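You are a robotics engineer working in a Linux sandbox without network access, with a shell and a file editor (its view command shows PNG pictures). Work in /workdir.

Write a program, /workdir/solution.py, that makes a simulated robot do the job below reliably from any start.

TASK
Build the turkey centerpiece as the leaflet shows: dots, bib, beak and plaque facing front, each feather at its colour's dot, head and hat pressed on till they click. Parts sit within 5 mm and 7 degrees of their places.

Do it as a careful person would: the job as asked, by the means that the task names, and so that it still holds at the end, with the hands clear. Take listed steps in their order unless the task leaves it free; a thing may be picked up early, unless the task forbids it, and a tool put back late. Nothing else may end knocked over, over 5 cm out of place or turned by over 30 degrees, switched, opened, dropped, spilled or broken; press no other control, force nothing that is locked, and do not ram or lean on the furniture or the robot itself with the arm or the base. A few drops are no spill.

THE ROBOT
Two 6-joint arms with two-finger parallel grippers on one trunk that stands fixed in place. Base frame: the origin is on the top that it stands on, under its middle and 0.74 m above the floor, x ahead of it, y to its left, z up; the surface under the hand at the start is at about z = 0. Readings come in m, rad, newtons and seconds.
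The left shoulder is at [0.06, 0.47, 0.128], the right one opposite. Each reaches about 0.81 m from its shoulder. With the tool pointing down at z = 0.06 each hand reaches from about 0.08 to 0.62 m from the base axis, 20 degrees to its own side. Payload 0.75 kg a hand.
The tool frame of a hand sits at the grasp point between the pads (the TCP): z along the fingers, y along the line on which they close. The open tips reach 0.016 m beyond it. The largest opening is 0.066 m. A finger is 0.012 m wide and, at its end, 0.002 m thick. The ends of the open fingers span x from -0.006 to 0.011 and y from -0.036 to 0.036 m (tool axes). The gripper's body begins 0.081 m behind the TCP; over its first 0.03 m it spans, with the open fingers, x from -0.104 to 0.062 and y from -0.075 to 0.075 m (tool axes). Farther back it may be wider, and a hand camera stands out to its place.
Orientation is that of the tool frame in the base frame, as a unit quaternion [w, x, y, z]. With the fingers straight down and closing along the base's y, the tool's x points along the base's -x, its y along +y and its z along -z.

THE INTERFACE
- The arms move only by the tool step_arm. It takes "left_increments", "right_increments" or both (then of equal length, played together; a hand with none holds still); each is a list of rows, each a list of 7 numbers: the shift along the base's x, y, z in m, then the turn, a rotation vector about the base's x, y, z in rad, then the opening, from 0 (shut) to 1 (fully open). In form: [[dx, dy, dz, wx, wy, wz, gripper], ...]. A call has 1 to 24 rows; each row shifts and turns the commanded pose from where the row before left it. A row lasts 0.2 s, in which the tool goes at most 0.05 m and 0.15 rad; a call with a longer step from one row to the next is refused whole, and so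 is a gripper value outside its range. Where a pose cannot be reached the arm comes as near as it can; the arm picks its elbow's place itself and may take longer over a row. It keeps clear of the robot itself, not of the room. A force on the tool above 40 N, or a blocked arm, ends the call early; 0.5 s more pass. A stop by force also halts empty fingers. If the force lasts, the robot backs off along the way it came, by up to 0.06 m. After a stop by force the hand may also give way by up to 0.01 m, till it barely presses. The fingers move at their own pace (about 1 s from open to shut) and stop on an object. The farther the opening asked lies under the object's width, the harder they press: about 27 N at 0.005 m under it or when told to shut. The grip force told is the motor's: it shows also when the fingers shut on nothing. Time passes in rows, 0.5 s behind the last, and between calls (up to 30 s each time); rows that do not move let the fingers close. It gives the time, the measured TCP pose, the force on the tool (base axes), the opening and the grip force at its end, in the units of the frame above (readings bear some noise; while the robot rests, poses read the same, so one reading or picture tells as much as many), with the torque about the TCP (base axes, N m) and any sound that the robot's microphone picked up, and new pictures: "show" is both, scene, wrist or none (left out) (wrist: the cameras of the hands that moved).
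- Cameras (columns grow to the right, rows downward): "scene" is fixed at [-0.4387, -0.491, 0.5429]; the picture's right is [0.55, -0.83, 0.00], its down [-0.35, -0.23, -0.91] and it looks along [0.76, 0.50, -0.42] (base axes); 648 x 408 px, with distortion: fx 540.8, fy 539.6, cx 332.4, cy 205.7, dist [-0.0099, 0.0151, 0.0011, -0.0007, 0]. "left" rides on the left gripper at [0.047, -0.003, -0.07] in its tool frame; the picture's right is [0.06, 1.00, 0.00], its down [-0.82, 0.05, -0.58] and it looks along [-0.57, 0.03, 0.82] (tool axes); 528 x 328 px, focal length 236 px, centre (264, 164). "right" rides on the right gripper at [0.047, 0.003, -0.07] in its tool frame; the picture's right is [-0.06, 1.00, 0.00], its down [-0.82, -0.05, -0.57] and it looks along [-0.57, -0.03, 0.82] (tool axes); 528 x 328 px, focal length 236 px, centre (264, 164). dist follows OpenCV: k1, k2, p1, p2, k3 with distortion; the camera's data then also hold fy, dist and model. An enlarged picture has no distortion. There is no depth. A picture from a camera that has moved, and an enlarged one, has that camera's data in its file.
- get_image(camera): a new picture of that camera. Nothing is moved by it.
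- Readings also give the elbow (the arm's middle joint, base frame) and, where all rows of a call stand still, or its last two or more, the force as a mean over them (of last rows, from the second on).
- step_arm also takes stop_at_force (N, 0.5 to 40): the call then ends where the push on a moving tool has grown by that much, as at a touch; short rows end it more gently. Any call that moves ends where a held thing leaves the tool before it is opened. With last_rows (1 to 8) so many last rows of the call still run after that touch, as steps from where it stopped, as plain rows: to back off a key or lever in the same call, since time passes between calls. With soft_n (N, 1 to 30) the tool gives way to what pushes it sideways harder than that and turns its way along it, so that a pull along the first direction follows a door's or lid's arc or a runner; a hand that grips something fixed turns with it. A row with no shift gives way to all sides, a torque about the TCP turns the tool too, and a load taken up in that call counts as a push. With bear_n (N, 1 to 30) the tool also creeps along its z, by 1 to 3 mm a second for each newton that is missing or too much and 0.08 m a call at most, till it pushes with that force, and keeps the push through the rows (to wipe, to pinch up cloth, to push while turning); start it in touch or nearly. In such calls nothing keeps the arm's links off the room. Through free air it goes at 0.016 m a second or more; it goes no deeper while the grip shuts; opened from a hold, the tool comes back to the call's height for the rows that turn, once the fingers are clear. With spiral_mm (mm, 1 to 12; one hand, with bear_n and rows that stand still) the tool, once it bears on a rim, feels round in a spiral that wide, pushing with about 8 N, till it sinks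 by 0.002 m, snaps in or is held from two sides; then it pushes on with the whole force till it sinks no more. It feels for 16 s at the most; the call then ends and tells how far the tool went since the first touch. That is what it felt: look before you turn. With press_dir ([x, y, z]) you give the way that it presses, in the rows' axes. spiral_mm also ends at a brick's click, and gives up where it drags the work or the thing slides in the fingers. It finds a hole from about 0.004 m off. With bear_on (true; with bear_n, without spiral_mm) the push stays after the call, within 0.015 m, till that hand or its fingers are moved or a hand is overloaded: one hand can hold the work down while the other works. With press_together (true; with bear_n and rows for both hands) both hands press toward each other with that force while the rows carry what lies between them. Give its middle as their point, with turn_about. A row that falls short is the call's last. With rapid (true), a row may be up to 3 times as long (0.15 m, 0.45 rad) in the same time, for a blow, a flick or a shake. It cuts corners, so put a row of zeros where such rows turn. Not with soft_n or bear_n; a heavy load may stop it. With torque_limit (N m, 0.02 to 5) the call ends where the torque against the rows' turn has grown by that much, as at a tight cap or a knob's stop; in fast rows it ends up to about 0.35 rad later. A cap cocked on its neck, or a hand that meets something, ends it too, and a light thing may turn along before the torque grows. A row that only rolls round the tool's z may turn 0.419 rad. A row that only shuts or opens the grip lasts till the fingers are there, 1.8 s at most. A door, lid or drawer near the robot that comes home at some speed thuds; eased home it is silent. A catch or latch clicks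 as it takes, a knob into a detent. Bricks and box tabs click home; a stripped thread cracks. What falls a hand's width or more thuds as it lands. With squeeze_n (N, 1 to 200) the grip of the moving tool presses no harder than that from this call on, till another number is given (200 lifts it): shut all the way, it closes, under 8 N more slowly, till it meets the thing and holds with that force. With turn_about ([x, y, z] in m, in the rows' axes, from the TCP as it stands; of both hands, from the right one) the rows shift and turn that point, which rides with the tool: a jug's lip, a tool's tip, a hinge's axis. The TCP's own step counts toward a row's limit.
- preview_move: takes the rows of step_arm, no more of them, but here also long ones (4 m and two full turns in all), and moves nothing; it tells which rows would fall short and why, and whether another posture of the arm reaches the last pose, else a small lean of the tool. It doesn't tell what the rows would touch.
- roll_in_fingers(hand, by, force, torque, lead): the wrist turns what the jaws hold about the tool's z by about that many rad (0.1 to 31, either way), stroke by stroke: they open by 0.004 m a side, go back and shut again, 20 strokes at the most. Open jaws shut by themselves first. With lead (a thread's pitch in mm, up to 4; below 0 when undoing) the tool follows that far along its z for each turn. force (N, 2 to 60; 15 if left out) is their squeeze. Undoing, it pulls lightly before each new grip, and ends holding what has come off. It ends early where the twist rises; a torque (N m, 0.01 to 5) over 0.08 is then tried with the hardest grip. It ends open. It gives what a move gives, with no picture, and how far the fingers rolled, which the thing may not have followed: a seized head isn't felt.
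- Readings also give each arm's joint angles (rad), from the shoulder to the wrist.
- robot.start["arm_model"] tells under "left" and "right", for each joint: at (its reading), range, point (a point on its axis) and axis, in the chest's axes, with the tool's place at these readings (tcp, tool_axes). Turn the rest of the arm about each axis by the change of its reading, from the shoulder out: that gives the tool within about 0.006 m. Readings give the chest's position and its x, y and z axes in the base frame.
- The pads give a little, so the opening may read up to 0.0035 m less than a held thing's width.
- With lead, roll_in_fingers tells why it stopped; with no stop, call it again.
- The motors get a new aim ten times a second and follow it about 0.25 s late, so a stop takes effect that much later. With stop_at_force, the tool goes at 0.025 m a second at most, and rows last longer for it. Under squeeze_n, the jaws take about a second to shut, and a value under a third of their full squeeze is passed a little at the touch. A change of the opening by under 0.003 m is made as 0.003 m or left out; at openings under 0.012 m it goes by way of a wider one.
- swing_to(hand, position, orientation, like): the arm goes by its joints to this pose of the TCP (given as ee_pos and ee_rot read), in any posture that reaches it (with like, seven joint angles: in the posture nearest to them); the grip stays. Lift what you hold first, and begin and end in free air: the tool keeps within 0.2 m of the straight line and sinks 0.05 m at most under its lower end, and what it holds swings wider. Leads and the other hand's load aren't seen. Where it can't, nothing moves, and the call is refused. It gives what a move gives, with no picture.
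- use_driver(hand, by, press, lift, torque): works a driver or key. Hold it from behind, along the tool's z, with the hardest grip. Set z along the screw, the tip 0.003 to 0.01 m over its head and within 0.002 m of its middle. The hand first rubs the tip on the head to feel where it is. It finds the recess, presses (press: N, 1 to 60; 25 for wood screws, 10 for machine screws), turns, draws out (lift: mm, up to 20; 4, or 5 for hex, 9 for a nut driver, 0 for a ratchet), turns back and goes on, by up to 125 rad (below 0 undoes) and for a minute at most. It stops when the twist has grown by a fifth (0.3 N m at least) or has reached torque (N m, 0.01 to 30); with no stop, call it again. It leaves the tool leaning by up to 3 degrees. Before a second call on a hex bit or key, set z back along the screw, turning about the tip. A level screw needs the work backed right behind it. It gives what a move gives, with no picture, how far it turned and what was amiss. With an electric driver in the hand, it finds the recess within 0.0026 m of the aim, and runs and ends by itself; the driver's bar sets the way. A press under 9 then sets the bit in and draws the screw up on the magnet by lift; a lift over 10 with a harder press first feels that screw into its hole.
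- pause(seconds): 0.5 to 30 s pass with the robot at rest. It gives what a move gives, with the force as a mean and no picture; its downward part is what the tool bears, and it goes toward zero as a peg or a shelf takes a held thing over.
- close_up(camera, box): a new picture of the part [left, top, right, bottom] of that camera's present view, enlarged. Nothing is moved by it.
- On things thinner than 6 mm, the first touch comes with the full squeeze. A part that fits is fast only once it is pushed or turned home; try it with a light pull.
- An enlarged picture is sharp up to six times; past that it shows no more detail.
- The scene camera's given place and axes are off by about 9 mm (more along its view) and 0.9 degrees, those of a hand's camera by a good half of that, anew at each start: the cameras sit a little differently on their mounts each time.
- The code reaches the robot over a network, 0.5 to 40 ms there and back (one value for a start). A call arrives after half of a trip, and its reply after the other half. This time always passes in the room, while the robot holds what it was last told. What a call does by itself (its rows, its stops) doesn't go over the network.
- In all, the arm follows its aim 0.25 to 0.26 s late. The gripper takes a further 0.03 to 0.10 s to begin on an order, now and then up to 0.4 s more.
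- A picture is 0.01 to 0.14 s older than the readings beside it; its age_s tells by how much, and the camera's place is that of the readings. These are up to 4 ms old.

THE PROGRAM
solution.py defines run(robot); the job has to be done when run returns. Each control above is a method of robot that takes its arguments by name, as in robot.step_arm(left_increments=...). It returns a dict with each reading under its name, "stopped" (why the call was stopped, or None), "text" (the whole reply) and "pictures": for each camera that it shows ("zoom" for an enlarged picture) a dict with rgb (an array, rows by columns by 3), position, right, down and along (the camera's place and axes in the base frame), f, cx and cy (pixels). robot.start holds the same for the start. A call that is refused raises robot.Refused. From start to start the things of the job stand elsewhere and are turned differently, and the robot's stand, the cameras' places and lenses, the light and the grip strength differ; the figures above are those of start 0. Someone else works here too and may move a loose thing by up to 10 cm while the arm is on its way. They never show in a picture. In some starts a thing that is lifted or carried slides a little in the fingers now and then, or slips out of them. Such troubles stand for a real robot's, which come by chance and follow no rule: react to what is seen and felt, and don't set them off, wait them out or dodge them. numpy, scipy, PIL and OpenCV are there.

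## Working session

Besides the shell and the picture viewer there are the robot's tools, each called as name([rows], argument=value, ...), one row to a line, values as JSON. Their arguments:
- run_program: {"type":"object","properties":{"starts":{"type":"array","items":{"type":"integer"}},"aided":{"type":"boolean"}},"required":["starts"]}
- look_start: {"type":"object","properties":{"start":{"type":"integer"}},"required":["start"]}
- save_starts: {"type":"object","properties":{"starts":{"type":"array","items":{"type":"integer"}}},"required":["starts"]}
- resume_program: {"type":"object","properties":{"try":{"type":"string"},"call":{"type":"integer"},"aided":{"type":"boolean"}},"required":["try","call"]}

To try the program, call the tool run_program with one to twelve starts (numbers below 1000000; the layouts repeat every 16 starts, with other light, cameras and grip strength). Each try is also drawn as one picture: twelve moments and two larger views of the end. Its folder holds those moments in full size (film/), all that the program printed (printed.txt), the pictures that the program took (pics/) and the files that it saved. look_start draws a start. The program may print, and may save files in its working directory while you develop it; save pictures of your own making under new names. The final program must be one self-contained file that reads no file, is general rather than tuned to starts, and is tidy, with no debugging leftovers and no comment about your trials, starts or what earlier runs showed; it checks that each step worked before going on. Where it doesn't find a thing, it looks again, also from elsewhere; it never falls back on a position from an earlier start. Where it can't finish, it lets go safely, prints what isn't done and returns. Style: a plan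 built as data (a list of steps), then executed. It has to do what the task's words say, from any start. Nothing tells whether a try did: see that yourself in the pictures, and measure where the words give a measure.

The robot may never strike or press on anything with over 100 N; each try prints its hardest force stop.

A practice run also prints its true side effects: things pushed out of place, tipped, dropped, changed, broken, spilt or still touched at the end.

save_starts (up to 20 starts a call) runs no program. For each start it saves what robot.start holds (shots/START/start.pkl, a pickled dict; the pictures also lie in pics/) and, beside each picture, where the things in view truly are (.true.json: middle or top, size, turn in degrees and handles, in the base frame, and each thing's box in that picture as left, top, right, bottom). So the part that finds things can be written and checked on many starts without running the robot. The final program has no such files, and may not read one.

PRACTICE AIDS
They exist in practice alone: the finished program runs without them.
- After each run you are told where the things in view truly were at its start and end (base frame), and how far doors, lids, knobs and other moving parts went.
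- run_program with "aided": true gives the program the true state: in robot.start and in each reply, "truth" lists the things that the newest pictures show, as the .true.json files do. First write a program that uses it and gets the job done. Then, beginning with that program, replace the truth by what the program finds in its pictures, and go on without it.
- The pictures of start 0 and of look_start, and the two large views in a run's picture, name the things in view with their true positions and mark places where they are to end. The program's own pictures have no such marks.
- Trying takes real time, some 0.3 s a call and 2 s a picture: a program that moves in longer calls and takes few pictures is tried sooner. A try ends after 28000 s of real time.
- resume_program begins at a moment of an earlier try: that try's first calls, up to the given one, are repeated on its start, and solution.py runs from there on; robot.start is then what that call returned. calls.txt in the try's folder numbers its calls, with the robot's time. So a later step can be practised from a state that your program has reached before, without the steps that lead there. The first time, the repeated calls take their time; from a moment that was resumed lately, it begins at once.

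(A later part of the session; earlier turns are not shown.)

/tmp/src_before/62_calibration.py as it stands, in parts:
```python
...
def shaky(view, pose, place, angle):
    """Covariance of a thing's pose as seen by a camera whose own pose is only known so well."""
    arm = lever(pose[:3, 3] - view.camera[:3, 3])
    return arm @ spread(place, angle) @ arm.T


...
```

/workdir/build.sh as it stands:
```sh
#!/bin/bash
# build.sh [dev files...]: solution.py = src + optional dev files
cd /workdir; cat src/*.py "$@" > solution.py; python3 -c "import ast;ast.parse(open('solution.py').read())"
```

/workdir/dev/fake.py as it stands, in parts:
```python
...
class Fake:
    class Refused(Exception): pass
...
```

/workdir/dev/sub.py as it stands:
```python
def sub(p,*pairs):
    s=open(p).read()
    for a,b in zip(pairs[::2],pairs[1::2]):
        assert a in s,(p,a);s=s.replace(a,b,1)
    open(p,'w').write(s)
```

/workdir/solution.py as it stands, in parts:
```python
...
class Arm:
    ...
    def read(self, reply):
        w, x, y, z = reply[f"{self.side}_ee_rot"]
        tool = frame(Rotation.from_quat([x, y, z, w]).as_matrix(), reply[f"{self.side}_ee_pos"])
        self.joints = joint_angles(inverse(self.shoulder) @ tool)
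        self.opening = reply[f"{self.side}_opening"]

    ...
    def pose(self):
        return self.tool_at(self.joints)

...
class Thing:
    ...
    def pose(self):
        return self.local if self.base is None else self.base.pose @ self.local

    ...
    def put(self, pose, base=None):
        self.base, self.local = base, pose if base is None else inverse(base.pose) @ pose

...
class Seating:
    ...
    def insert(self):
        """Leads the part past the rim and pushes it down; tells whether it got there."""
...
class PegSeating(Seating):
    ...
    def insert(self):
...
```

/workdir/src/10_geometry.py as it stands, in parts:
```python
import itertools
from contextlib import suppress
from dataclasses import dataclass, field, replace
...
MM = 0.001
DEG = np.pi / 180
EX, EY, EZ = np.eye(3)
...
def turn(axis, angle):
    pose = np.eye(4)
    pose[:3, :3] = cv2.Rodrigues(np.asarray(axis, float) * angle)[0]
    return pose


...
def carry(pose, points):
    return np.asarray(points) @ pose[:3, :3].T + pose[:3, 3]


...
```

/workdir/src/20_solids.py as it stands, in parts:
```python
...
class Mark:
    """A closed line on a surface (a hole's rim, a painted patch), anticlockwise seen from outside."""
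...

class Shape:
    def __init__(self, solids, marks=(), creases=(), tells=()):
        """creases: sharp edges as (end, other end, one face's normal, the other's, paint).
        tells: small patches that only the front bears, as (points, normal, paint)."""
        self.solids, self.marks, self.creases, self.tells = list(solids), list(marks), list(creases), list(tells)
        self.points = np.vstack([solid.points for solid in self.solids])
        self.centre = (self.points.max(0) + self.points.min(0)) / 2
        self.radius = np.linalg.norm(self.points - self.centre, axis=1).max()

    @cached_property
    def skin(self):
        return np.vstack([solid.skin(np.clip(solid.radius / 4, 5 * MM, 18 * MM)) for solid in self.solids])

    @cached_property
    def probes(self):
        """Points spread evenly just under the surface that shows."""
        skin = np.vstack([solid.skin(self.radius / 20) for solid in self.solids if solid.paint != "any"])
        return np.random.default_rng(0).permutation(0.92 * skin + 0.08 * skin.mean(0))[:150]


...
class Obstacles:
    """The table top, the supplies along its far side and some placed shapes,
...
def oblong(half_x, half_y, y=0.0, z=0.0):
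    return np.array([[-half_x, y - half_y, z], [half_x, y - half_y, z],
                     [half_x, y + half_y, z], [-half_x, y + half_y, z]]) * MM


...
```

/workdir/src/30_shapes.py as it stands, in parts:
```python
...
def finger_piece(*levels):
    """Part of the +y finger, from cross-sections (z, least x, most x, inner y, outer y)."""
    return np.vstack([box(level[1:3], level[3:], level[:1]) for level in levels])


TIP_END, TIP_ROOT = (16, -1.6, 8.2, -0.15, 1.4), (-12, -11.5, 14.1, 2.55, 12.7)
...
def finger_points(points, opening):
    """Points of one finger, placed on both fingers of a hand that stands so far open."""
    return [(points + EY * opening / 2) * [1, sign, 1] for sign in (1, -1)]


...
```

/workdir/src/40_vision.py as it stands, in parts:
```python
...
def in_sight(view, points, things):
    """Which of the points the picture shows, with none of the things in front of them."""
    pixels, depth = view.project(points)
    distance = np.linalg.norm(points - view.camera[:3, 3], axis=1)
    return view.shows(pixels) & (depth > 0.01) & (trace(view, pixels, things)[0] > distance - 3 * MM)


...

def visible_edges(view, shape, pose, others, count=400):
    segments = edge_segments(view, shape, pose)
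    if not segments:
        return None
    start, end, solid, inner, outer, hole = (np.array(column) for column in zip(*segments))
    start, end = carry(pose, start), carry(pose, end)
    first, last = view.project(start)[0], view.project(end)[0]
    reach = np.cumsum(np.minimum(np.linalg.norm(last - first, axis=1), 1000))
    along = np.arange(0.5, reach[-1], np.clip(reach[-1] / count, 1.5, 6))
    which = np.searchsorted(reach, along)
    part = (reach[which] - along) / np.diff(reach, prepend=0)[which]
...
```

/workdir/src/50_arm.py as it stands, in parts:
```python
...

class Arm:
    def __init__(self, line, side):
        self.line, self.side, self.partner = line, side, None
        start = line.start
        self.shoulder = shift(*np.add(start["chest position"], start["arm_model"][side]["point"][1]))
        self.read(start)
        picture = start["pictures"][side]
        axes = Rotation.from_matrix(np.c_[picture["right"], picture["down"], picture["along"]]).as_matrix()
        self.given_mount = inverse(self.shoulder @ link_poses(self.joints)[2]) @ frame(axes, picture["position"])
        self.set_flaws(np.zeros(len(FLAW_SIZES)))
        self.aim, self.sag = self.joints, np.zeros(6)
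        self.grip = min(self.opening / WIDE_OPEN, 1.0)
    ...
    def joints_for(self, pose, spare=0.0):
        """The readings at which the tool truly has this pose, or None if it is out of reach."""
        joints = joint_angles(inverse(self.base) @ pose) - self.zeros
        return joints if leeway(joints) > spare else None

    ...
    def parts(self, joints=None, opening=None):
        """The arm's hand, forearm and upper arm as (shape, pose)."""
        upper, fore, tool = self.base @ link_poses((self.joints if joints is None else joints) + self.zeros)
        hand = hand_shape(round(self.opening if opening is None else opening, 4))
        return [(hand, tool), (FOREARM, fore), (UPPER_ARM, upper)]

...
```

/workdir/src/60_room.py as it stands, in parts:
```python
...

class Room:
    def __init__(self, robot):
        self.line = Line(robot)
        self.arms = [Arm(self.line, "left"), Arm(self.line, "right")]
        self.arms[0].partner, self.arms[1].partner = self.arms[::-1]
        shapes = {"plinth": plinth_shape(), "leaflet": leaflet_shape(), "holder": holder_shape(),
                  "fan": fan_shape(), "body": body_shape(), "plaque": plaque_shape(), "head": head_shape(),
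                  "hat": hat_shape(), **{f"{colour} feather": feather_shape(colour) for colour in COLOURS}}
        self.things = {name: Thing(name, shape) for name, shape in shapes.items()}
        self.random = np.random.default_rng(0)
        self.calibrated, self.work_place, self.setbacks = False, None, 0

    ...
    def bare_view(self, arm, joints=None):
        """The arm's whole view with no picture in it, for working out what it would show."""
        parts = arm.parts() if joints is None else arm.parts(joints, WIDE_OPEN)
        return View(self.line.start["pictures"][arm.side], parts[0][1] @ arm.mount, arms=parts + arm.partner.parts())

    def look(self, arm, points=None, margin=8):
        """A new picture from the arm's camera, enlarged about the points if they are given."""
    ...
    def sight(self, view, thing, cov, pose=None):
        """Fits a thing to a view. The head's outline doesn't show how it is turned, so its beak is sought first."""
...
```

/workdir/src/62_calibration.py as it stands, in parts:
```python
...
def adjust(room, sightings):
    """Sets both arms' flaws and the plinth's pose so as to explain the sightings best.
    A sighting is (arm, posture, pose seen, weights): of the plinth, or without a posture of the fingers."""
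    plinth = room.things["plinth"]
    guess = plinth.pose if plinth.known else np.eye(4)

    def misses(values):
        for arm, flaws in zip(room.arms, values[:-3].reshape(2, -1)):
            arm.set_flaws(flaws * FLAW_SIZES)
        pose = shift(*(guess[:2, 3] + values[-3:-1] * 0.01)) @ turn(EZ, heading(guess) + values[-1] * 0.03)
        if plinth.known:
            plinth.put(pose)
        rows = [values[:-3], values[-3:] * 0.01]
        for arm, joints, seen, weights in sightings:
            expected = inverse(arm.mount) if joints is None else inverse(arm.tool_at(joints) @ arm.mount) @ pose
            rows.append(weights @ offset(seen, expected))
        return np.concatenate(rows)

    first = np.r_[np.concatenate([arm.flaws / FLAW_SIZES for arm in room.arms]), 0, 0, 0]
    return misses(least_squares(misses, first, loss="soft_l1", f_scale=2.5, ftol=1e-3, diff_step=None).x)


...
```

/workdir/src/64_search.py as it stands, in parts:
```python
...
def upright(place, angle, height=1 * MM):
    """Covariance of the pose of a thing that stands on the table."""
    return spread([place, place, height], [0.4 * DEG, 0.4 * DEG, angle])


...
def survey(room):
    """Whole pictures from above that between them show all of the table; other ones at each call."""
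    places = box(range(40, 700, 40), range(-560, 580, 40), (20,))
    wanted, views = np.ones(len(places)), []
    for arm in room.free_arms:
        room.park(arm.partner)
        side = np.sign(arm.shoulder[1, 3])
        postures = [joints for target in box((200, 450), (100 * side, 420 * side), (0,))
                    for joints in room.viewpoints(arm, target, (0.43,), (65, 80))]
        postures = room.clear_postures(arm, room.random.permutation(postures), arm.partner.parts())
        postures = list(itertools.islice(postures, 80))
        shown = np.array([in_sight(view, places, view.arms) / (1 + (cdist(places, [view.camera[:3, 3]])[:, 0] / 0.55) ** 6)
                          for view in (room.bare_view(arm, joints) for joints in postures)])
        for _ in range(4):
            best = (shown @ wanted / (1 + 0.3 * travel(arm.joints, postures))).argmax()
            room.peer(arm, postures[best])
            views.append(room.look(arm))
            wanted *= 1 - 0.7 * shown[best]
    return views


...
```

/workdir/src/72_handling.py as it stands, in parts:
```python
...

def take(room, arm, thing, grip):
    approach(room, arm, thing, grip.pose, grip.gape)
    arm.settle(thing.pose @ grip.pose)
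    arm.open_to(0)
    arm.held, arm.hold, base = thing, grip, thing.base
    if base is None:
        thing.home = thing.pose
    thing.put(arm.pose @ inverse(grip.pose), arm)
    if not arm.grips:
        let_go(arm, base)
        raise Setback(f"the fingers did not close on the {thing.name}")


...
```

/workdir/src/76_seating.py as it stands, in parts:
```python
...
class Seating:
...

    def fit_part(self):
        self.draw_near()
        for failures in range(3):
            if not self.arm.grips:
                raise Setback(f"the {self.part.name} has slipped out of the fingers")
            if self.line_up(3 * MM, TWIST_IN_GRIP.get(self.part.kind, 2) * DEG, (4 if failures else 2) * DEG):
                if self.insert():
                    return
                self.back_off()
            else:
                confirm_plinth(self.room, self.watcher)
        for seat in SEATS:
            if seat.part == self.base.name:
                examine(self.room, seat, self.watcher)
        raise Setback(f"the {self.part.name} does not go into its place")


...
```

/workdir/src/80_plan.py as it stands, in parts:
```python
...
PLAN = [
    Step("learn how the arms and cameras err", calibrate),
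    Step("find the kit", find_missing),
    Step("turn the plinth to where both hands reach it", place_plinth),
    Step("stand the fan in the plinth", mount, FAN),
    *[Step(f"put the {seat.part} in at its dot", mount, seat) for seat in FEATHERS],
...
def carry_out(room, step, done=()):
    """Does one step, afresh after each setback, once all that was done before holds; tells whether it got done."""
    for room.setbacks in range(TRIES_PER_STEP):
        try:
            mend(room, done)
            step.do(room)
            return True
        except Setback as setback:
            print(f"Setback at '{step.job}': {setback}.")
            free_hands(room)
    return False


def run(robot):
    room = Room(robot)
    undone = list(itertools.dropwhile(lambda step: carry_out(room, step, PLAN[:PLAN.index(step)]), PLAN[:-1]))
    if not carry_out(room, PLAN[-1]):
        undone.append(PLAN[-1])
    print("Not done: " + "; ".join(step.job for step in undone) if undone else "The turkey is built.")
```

```bash
cd /workdir; cat > dev/examines.py <<'EOF'
# examines.py PREFIXES: how many looks each examination took, and the worst ones
import sys,glob,re,collections,numpy as np
N=collections.defaultdict(list);W=[]
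for run in sorted(d for p in sys.argv[1:] for d in glob.glob('runs/'+p+'*')):
    cur=[];last=False
    for l in open(run+'/dev.txt'):
        if 'look the turkey' in l: last=True
        m=re.search(r'cmp . sup ([\d. ]+)\[',l)
        if m: cur.append([float(x) for x in m[1].split()]);continue
        m=re.search(r'examine (\w+)( feather)?',l)
        if m:
            k='feather' if m[2] else m[1];N[k,last].append(len(cur))
            if len(cur)>=3: W.append((run[5:],l.split(']')[0][1:],m[1],last,[(c[0],max(c[1:])) for c in cur]))
        cur=[]
for k,v in sorted(N.items()): print(k,np.bincount(v,minlength=6)[1:])
for w in W: print(*w)
EOF
python3 dev/examines.py 032 034 035 | cut -c1-170
```

```text
('body', False) [29  0  0  0  0]
('body', True) [15 14  0  0  0]
('fan', False) [32  0  0  0  0]
('fan', True) [29  0  0  0  0]
('feather', False) [210   0   0   0   0]
('feather', True) [128  73   2   0   0]
('hat', False) [29  0  0  0  0]
('hat', True) [24  5  0  0  0]
('head', False) [ 3 29  0  0  0]
('head', True) [28  1  0  0  0]
('plaque', False) [26  3  0  0  0]
('plaque', True) [29  0  0  0  0]
032_start53 635 yellow True [(0.85, 0.9), (0.81, 0.8), (0.85, 0.97)]
032_start54 586 green True [(0.82, 0.76), (0.73, 0.93), (0.72, 0.82)]
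```

```bash
cd /workdir; cat dev/fake.py
```

```text
# kinematic stand-in for the robot: catches crashes before a real try
import pickle,sys,os,json,glob,numpy as np
sys.path.insert(0,'/workdir/dev');import kin0
class Fake:
    class Refused(Exception): pass
    def __init__(s,n):
        s.start=pickle.load(open(f'/workdir/shots/{n}/start.pkl','rb'));s.state=dict(s.start);s.g={}
        s.start['truth']=[t for f in glob.glob(f'/workdir/shots/{n}/pics/*.true.json') for t in json.load(open(f))['things']]
    def step_arm(s,**a):
        s.state["t"]=0
        for h in('left','right'):
            rows=a.get(h+'_increments')
            if rows is None: continue
            assert 0<len(rows)<=24
            R=kin0.qR(s.state[h+'_ee_rot']);p=np.array(s.state[h+'_ee_pos'])
            for r in rows:
                assert np.linalg.norm(r[:3])<=.05 and np.linalg.norm(r[3:6])<=.15 and 0<=r[6]<=1
                p=p+r[:3];R=kin0.Rv(r[3:6])@R
            s.state[h+'_ee_rot']=kin0.Rq(R);s.state[h+'_ee_pos']=list(p);s.state[h+'_opening']=.066*rows[-1][6] or max(0,s.state[h+'_opening']-.017) if rows[-1][6] or s.g.get(h) else s.state[h+'_opening'];s.g[h]=rows[-1][6]
        return dict(s.state,heard='snap' if np.random.rand()<.05 else None)
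    def swing_to(s,hand,position,orientation):
        s.state[hand+'_ee_pos']=position;s.state[hand+'_ee_rot']=orientation;return dict(s.state)
    def get_image(s,camera): return dict(pictures=s.start['pictures'])
    def close_up(s,camera,box):
        assert 0<=box[0]<box[2]<=528 and 0<=box[1]<box[3]<=328,box
        return dict(pictures=dict(zoom=s.start['pictures'][camera]))
if __name__=='__main__':
    D='/tmp/fake/'+sys.argv[1];os.makedirs(D,exist_ok=True);os.chdir(D);G={}
    exec(compile(open('/workdir/solution.py').read(),'solution.py','exec'),G)
    def fit(view,shape,pose,cov,others=(),rounds=4): return G['Fit'](pose,cov*.01,cov*.01,1.)
    G['LOAD_DROOP']=G['LOAD_DROOP']*0;G['fit']=fit;G['Room'].white_balance=lambda s,v:np.ones(3)
    def find(room,t,views): t.put(G['true_pose'](t.name) if t.name in G['DEV']['truth'] else {'holder':G['shift'](.3,.36),'leaflet':G['shift'](.6,.3)@G['turn'](G['EZ'],-1.5)}.get(t.name,G['shift'](.1,-.3)))
    G['find']=find;G['find_feathers']=lambda room,fs:[f.put(G['true_pose'](f.name) if f.name in G['DEV']['truth'] else room.things['holder'].pose@G['shift'](*G['HOLDER_SLOTS'][k],.006),room.things['holder']) for k,f in enumerate(fs)]
    G['face_front']=lambda v,s,p,o,c:(p,False)
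    G['run'](Fake(int(sys.argv[1])))
```

```bash
cd /workdir; cat > dev/fuzz.py <<'EOF'
# fuzz.py SEED: the kinematic stand-in with random faults; only crashes matter
import sys,os,time,traceback,numpy as np
sys.path.insert(0,'/workdir/dev');from fake import Fake
seed=int(sys.argv[1]);rng=np.random.default_rng(seed);D='/tmp/fuzz/%d'%seed;os.makedirs(D,exist_ok=True);os.chdir(D);G={}
class Faulty(Fake):
    def step_arm(s,**a):
        u=rng.random()
        if u<.004: raise s.Refused('fuzz')
        if u<.016:
            (k,rows),=a.items();r=Fake.step_arm(s,**{k:rows[:rng.integers(len(rows))+1]});h=k.split('_')[0]
            if u<.011 and rows[0][6]==0: s.state[h+'_opening']=r[h+'_opening']=0.
            return dict(r,stopped='fuzz')
        return Fake.step_arm(s,**a)
exec(compile(open('/workdir/solution.py').read(),'solution.py','exec'),G)
blind=[0]
def fit(view,shape,pose,cov,others=(),rounds=4):
    if rng.random()<.008: blind[0]=rng.integers(3,22)
    if blind[0]: blind[0]-=1;return G['Fit'](pose,cov,cov*100,0.)
    if rng.random()<.01: pose=G['nudge'](pose,rng.normal(size=6)*[.004,.004,.004,.05,.05,.05])
    return G['Fit'](pose,cov*.01,cov*.01,1.)
G['LOAD_DROOP']=G['LOAD_DROOP']*0;G['fit']=fit;G['Room'].white_balance=lambda s,v:np.ones(3)
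def find(room,t,views):
    if rng.random()<.04: raise G['Setback']('fuzz: not found')
    if t.name=='plinth' and t.last_seen is not None: return t.put(G['level'](t.last_seen))
    t.put(G['true_pose'](t.name) if t.name in G['DEV']['truth'] else {'holder':G['shift'](.3,.36),'leaflet':G['shift'](.6,.3)@G['turn'](G['EZ'],-1.5)}.get(t.name,G['shift'](.1,-.3)))
G['find']=find;G['find_feathers']=lambda room,fs:[f.put(G['true_pose'](f.name) if f.name in G['DEV']['truth'] else room.things['holder'].pose@G['shift'](*G['HOLDER_SLOTS'][G['COLOURS'].index(f.name.split()[0])],.006),room.things['holder']) for f in fs]
G['face_front']=lambda v,s,p,o,c:(p,False)
try: G['run'](Faulty(seed%16))
except Exception: print('CRASH',traceback.format_exc()[-900:])
EOF
./build.sh dev/hooks.py dev/full.py; mkdir -p /tmp/fuzz; (seq 0 39 | timeout 3000 xargs -P2 -I{} sh -c 'timeout 400 python3 dev/fuzz.py {} > /tmp/fuzz/{}.out 2>&1 || echo TIMEOUT >> /tmp/fuzz/{}.out') ; echo finished
```

```text
Still running in the background as job /tmp/bash_jobs.1000/65773e3b8a76 (pid 15649).
```

```bash
cd /tmp/fuzz; grep -l "CRASH\|TIMEOUT" *.out; for f in $(grep -l "CRASH" *.out); do echo "== $f"; tail -n 9 $f | cut -c1-150; done | head -70; echo; cat *.out | grep -c "The turkey is built"; grep -h "^Not done" *.out | cut -c1-45 | sort | uniq -c; grep -h "^Setback" *.out | sed 's/.*\x27: //; s/\(purple\|red\|orange\|yellow\|green\|teal\|pink\) feather/F/g; s/left\|right/X/' | cut -c1-60 | sort | uniq -c | sort -rn | head -30
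```

```text
20
      3 Not done: learn how the arms and cameras err;
      1 Not done: look the turkey over
      1 Not done: press the hat home; stand the plaqu
      1 Not done: press the head home; set the hat on
      1 Not done: put the orange feather in at its do
      1 Not done: put the yellow feather in at its do
      2 Not done: set the hat on; press the hat home;
      1 Not done: set the head on; press the head hom
      4 Not done: stand the body in the plinth; set t
      1 Not done: stand the fan in the plinth; put th
      2 Not done: stand the plaque in the plinth; loo
      2 Not done: turn the plinth to where both hands
    165 the X arm was stopped: fuzz.
     73 step_arm was refused: fuzz.
     29 fuzz: not found.
     24 the plinth is not where it was.
     16 the body is not where it was.
     15 the hat does not click home.
     15 the F is not where it was.
     12 the plinth is no longer where it was seen.
      9 the plaque is not where it was.
      9 the hat is not where it was.
      8 the head is not where it was.
      7 the F is gone from its place.
      6 there is no clear way for the X arm.
      3 the fan is not where it was.
      2 the holder may have come along with the F.
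      2 the fan is gone from its place.
      2 the F does not sit X.
      1 the plaque is gone from its place.
      1 the head is gone from its place.
      1 the body is gone from its place.
```

```bash
cd /tmp/fuzz; for f in $(grep -l "^Not done" *.out); do echo "$f: $(grep "^Setback" $f | tail -7 | sed 's/.*\x27: //; s/the //g; s/ is not where it was/ gone/; s/.*fuzz.*/z/' | cut -c1-32 | tr '\n' '|')"; done
```

```text
0.out: z|z|fan is gone from its place.|fan is gone from its place.|fan gone.|fan gone.|fan gone.|
1.out: z|z|head gone.|head gone.|z|head gone.|head gone.|
11.out: hat does not click home.|plaque is gone from its place.|plaque gone.|plaque gone.|plaque gone.|plaque gone.|plaque gone.|
12.out: z|yellow feather gone.|yellow feather gone.|yellow feather gone.|yellow feather gone.|yellow feather gone.|yellow feather gone.|
13.out: z|z|body gone.|body gone.|body gone.|body gone.|z|
14.out: z|z|z|z|z|plinth is no longer where it was|
15.out: z|z|z|head gone.|head gone.|head gone.|head gone.|
16.out: hat does not click home.|plinth gone.|plinth gone.|plinth gone.|plinth gone.|plinth gone.|plinth gone.|
17.out: z|z|plinth is no longer where it was|z|plinth is no longer where it was|z|
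2.out: z|plinth gone.|plinth gone.|plinth gone.|plinth gone.|plinth gone.|plinth gone.|
21.out: z|z|z|z|z|z|
33.out: z|hat gone.|z|hat gone.|z|hat gone.|hat gone.|
34.out: z|orange feather gone.|orange feather gone.|orange feather gone.|orange feather gone.|orange feather gone.|orange feather gone.|
36.out: z|z|hat gone.|hat gone.|hat gone.|hat gone.|hat gone.|
37.out: holder may have come along with |body gone.|body gone.|body gone.|body gone.|body gone.|z|
38.out: z|body is gone from its place.|body gone.|z|body gone.|body gone.|body gone.|
4.out: z|plaque gone.|plaque gone.|plaque gone.|plaque gone.|z|there is no clear way for right |
5.out: z|z|hat does not click home.|hat does not click home.|hat does not click home.|hat does not click home.|hat does not click home.|
6.out: z|z|z|body gone.|body gone.|body gone.|z|
7.out: z|plinth gone.|plinth gone.|plinth gone.|plinth gone.|plinth gone.|plinth gone.|
```

```bash
cd /tmp/fuzz; for f in $(grep -l "no clear way" *.out); do echo "== $f"; grep -B1 -A1 "no clear way" $f | cut -c1-140; done
```

```text
== 18.out
Setback at 'stand the plaque in the plinth': step_arm was refused: fuzz.
Setback at 'look the turkey over': there is no clear way for the right arm.
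Setback at 'take the hands away': step_arm was refused: fuzz.
== 19.out
Setback at 'stand the body in the plinth': the left arm was stopped: fuzz.
Setback at 'stand the body in the plinth': there is no clear way for the left arm.
Setback at 'stand the body in the plinth': there is no clear way for the left arm.
Setback at 'press the hat home': the left arm was stopped: fuzz.
== 28.out
Setback at 'put the yellow feather in at its dot': step_arm was refused: fuzz.
Setback at 'put the green feather in at its dot': there is no clear way for the left arm.
Setback at 'put the purple feather in at its dot': step_arm was refused: fuzz.
== 35.out
Setback at 'put the purple feather in at its dot': step_arm was refused: fuzz.
Setback at 'put the teal feather in at its dot': there is no clear way for the left arm.
Setback at 'put the pink feather in at its dot': the left arm was stopped: fuzz.
== 4.out
Setback at 'stand the plaque in the plinth': step_arm was refused: fuzz.
Setback at 'take the hands away': there is no clear way for the right arm.
Not done: stand the plaque in the plinth; look the turkey over
```

```bash
cd /workdir; ./build.sh; awk 'length>120{print FILENAME":"FNR": "length": "$0}' src/*.py | cut -c1-190; python3 -m pyflakes solution.py 2>&1 | head; python3 - <<'EOF'
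import ast,re,collections
s=open('/workdir/solution.py').read();t=ast.parse(s)
names=collections.Counter(re.findall(r'[A-Za-z_]\w*',s))
defs=[n.name for n in ast.walk(t) if isinstance(n,(ast.FunctionDef,ast.ClassDef))]
defs+=[x.id for n in ast.walk(t) if isinstance(n,ast.Name) and isinstance(n.ctx,ast.Store) for x in [n]]
defs+=[n.attr for n in ast.walk(t) if isinstance(n,ast.Attribute) and isinstance(n.ctx,ast.Store)]
print('once',sorted({d for d in defs if names[d]==1}))
for f in ast.walk(t):
    if isinstance(f,ast.FunctionDef):
        loads={n.id for n in ast.walk(f) if isinstance(n,ast.Name) and isinstance(n.ctx,ast.Load)}
        st={n.id for n in ast.walk(f) if isinstance(n,ast.Name) and isinstance(n.ctx,ast.Store)}|{a.arg for a in f.args.args}
        u=st-loads-{'_','self'}
        if u: print(f.name,u)
attrs={n.attr for n in ast.walk(t) if isinstance(n,ast.Attribute) and isinstance(n.ctx,ast.Store)}-{n.attr for n in ast.walk(t) if isinstance(n,ast.Attribute) and isinstance(n.ctx,ast.Load)}
print('attrs never read',attrs)
print('no docstring',[n.name for n in ast.walk(t) if isinstance(n,(ast.FunctionDef,ast.ClassDef)) and not ast.get_docstring(n) and n.end_lineno-n.lineno>7 and n.name!='__init__'])
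for p in re.findall(r'"(\w+)": \(\d+, \d+, \d+\)',s):
    if len(re.findall('"%s"'%p,s))<2: print('paint unused',p)
EOF
```

```text
src/30_shapes.py:18: 121:     marks = [Mark(oblong(105, 82, 0, 32), "walnut", "either")] + [Mark(hole, "walnut", "walnut", True) for hole in holes]
src/50_arm.py:51: 126:     places = carry(tool, [3 * MM, 0, 12 * MM]), carry(tool, [-0.01, 0, -0.12]), carry(fore, 0.15 * EZ), carry(upper, 0.2 * EZ)
src/62_calibration.py:46: 123:         view = room.look(arm, carry(arm.pose, shape.solids[0].points[:4] * [[[1, 1, 1]], [[1, -1, 1]]]).reshape(-1, 3), 45)
src/64_search.py:88: 123:         shown = np.array([in_sight(view, places, view.arms) / (1 + (cdist(places, [view.camera[:3, 3]])[:, 0] / 0.55) ** 6)
src/64_search.py:111: 123:     obstacles = {arm: Obstacles(others + [(thing.shape, pose)] + arm.partner.parts(arm.partner.rest)) for arm in room.arms}
src/64_search.py:148: 124:         found, sure = room.sight(view, thing, upright(2 * MM, 2 * DEG) + shaky(view, guess, 0, 0.3 * DEG), found.pose), True
src/70_grips.py:65: 121:         postures = list(itertools.takewhile(lambda joints: joints is not None, (arm.joints_for(t, 0.03) for t in tools)))
src/72_handling.py:56: 123:     return room.sight(view, thing, shaky(view, thing.pose, 1.5 * MM, 0.4 * DEG) + upright(1 * MM, 0.5 * DEG)).support > 0.8
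src/76_seating.py:18: 122:         return [room.things[self.base].pose @ self.pose @ turn(EZ, 2 * np.pi * k / self.turns) for k in range(self.turns)]
python3.13: No module named pyflakes
once ['__post_init__', 'run']
attrs never read set()
no docstring ['Shape', 'fan_shape', 'body_shape', 'head_shape', 'visible_edges', 'Arm', 'Room', 'take', 'misses', 'fit_part', 'stretch']
```

```bash
cd /workdir; python3 - <<'EOF'
exec(open('/workdir/dev/sub.py').read())
sub('src/10_geometry.py','import itertools\n','''"""Builds the turkey centerpiece with two arms.

The hand cameras find the kit by fitting models of its parts to their pictures. One arm carries a part to its
seat while the other watches, so that the part is lined up with what it goes into and not with the arm's readings.
The job itself is the list PLAN at the end of this file; each step checks its result and is tried afresh if it fails.
"""
import itertools
''')
sub('src/20_solids.py','''class Shape:
    def __init__(self, solids, marks=(), creases=(), tells=()):
        """creases: sharp edges as (end, other end, one face's normal, the other's, paint).
        tells: small patches that only the front bears, as (points, normal, paint)."""
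''','''class Shape:
    """What a thing looks like and what room it takes.
    creases: sharp edges as (end, other end, one face's normal, the other's, paint).
    tells: small patches that only the front bears, as (points, normal, paint)."""

    def __init__(self, solids, marks=(), creases=(), tells=()):
''')
sub('src/30_shapes.py','''    marks = [Mark(oblong(105, 82, 0, 32), "walnut", "either")] + [Mark(hole, "walnut", "walnut", True) for hole in holes]
''','''    marks = [Mark(oblong(105, 82, 0, 32), "walnut", "either")]
    marks += [Mark(hole, "walnut", "walnut", hole=True) for hole in holes]
''')
sub('src/40_vision.py','''def visible_edges(view, shape, pose, others, count=400):
''','''def visible_edges(view, shape, pose, others, count=400):
    """Points along the shape's edges that neither it nor the others hide; None if there are too few."""
''')
sub('src/50_arm.py','''    places = carry(tool, [3 * MM, 0, 12 * MM]), carry(tool, [-0.01, 0, -0.12]), carry(fore, 0.15 * EZ), carry(upper, 0.2 * EZ)
''','''    places = (carry(tool, [3 * MM, 0, 12 * MM]), carry(tool, [-0.01, 0, -0.12]),
              carry(fore, 0.15 * EZ), carry(upper, 0.2 * EZ))
''','''class Arm:
''','''class Arm:
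    """One arm: where its tool truly is, what it holds, and how to move it in spite of its soft joints."""

''')
sub('src/60_room.py','''class Room:
''','''class Room:
    """All that is known about the table and the arms, and the means to move about and to look."""

''')
sub('src/62_calibration.py','''        view = room.look(arm, carry(arm.pose, shape.solids[0].points[:4] * [[[1, 1, 1]], [[1, -1, 1]]]).reshape(-1, 3), 45)
''','''        tips = np.vstack(finger_points(finger_piece(TIP_END), arm.opening))
        view = room.look(arm, carry(arm.pose, tips), 45)
''',', ftol=1e-3, diff_step=None)',', ftol=1e-3)')
sub('src/64_search.py','''        shown = np.array([in_sight(view, places, view.arms) / (1 + (cdist(places, [view.camera[:3, 3]])[:, 0] / 0.55) ** 6)
                          for view in (room.bare_view(arm, joints) for joints in postures)])
''','''        shown = np.array([clarity(room.bare_view(arm, joints)) for joints in postures])
''','''    wanted, views = np.ones(len(places)), []
    for arm''','''    wanted, views = np.ones(len(places)), []

    def clarity(view):
        return in_sight(view, places, view.arms) / (1 + (cdist(places, [view.camera[:3, 3]])[:, 0] / 0.55) ** 6)

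    for arm''',
'''    obstacles = {arm: Obstacles(others + [(thing.shape, pose)] + arm.partner.parts(arm.partner.rest)) for arm in room.arms}
''','''    obstacles = {arm: Obstacles([*others, (thing.shape, pose), *arm.partner.parts(arm.partner.rest)])
                 for arm in room.arms}
''','''        found, sure = room.sight(view, thing, upright(2 * MM, 2 * DEG) + shaky(view, guess, 0, 0.3 * DEG), found.pose), True
''','''        found = room.sight(view, thing, upright(2 * MM, 2 * DEG) + shaky(view, guess, 0, 0.3 * DEG), found.pose)
        sure = True
''')
sub('src/70_grips.py','''        postures = list(itertools.takewhile(lambda joints: joints is not None, (arm.joints_for(t, 0.03) for t in tools)))
''','''        postures = (arm.joints_for(tool, 0.03) for tool in tools)
        postures = list(itertools.takewhile(lambda joints: joints is not None, postures))
''')
sub('src/72_handling.py','''    return room.sight(view, thing, shaky(view, thing.pose, 1.5 * MM, 0.4 * DEG) + upright(1 * MM, 0.5 * DEG)).support > 0.8
''','''    doubt = shaky(view, thing.pose, 1.5 * MM, 0.4 * DEG) + upright(1 * MM, 0.5 * DEG)
    return room.sight(view, thing, doubt).support > 0.8
''','''def take(room, arm, thing, grip):
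''','''def take(room, arm, thing, grip):
    """Shuts the fingers on a thing, and makes sure by their opening that they have it."""
''')
sub('src/76_seating.py','''        return [room.things[self.base].pose @ self.pose @ turn(EZ, 2 * np.pi * k / self.turns) for k in range(self.turns)]
''','''        goal = room.things[self.base].pose @ self.pose
        return [goal @ turn(EZ, 2 * np.pi * k / self.turns) for k in range(self.turns)]
''','''    def fit_part(self):
''','''    def fit_part(self):
        """Lines the part up and puts it in; backs off and measures again if it catches on the rim."""
''')
sub('src/80_plan.py','''        except Setback as setback:
            print(f"Setback at''','''        except (Setback, ValueError) as setback:  # the latter comes of a search or a fit with nothing to go by
            print(f"Setback at''','''    room = Room(robot)
    undone = list(itertools.dropwhile(lambda step: carry_out(room, step, PLAN[:PLAN.index(step)]), PLAN[:-1]))
    if not carry_out(room, PLAN[-1]):
        undone.append(PLAN[-1])
''','''    room, done = Room(robot), []
    *building, leaving = PLAN
    for step in building:
        if not carry_out(room, step, done):
            break
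        done.append(step)
    undone = building[len(done):]
    if not carry_out(room, leaving):
        undone.append(leaving)
''')
EOF
awk 'length>120{print FILENAME":"FNR}' src/*.py; ./build.sh dev/hooks.py dev/full.py; dev/fakeall.sh 4 5 | cut -c1-200; ./build.sh; wc solution.py; grep -n "DEV\|say(\|open(" solution.py
```

```text
4:  43 [ -22.6  -62.  -141. ] to [0.31 0.05]; leans l0 r0 r30 l0 l0 l0 l0 l30 l0 l20 r20 r20 r20 r20  [551] cpu 46 s, wall 65 s
5:  41 [  37.3  -40.  -132. ] to [0.31 0.05]; leans l0 r20 l0 l0 l0 l0 l30 l0 l20 r20 r20 l0 r20 r10  [573] cpu 50 s, wall 64 s
  2337  13736 111468 solution.py
```

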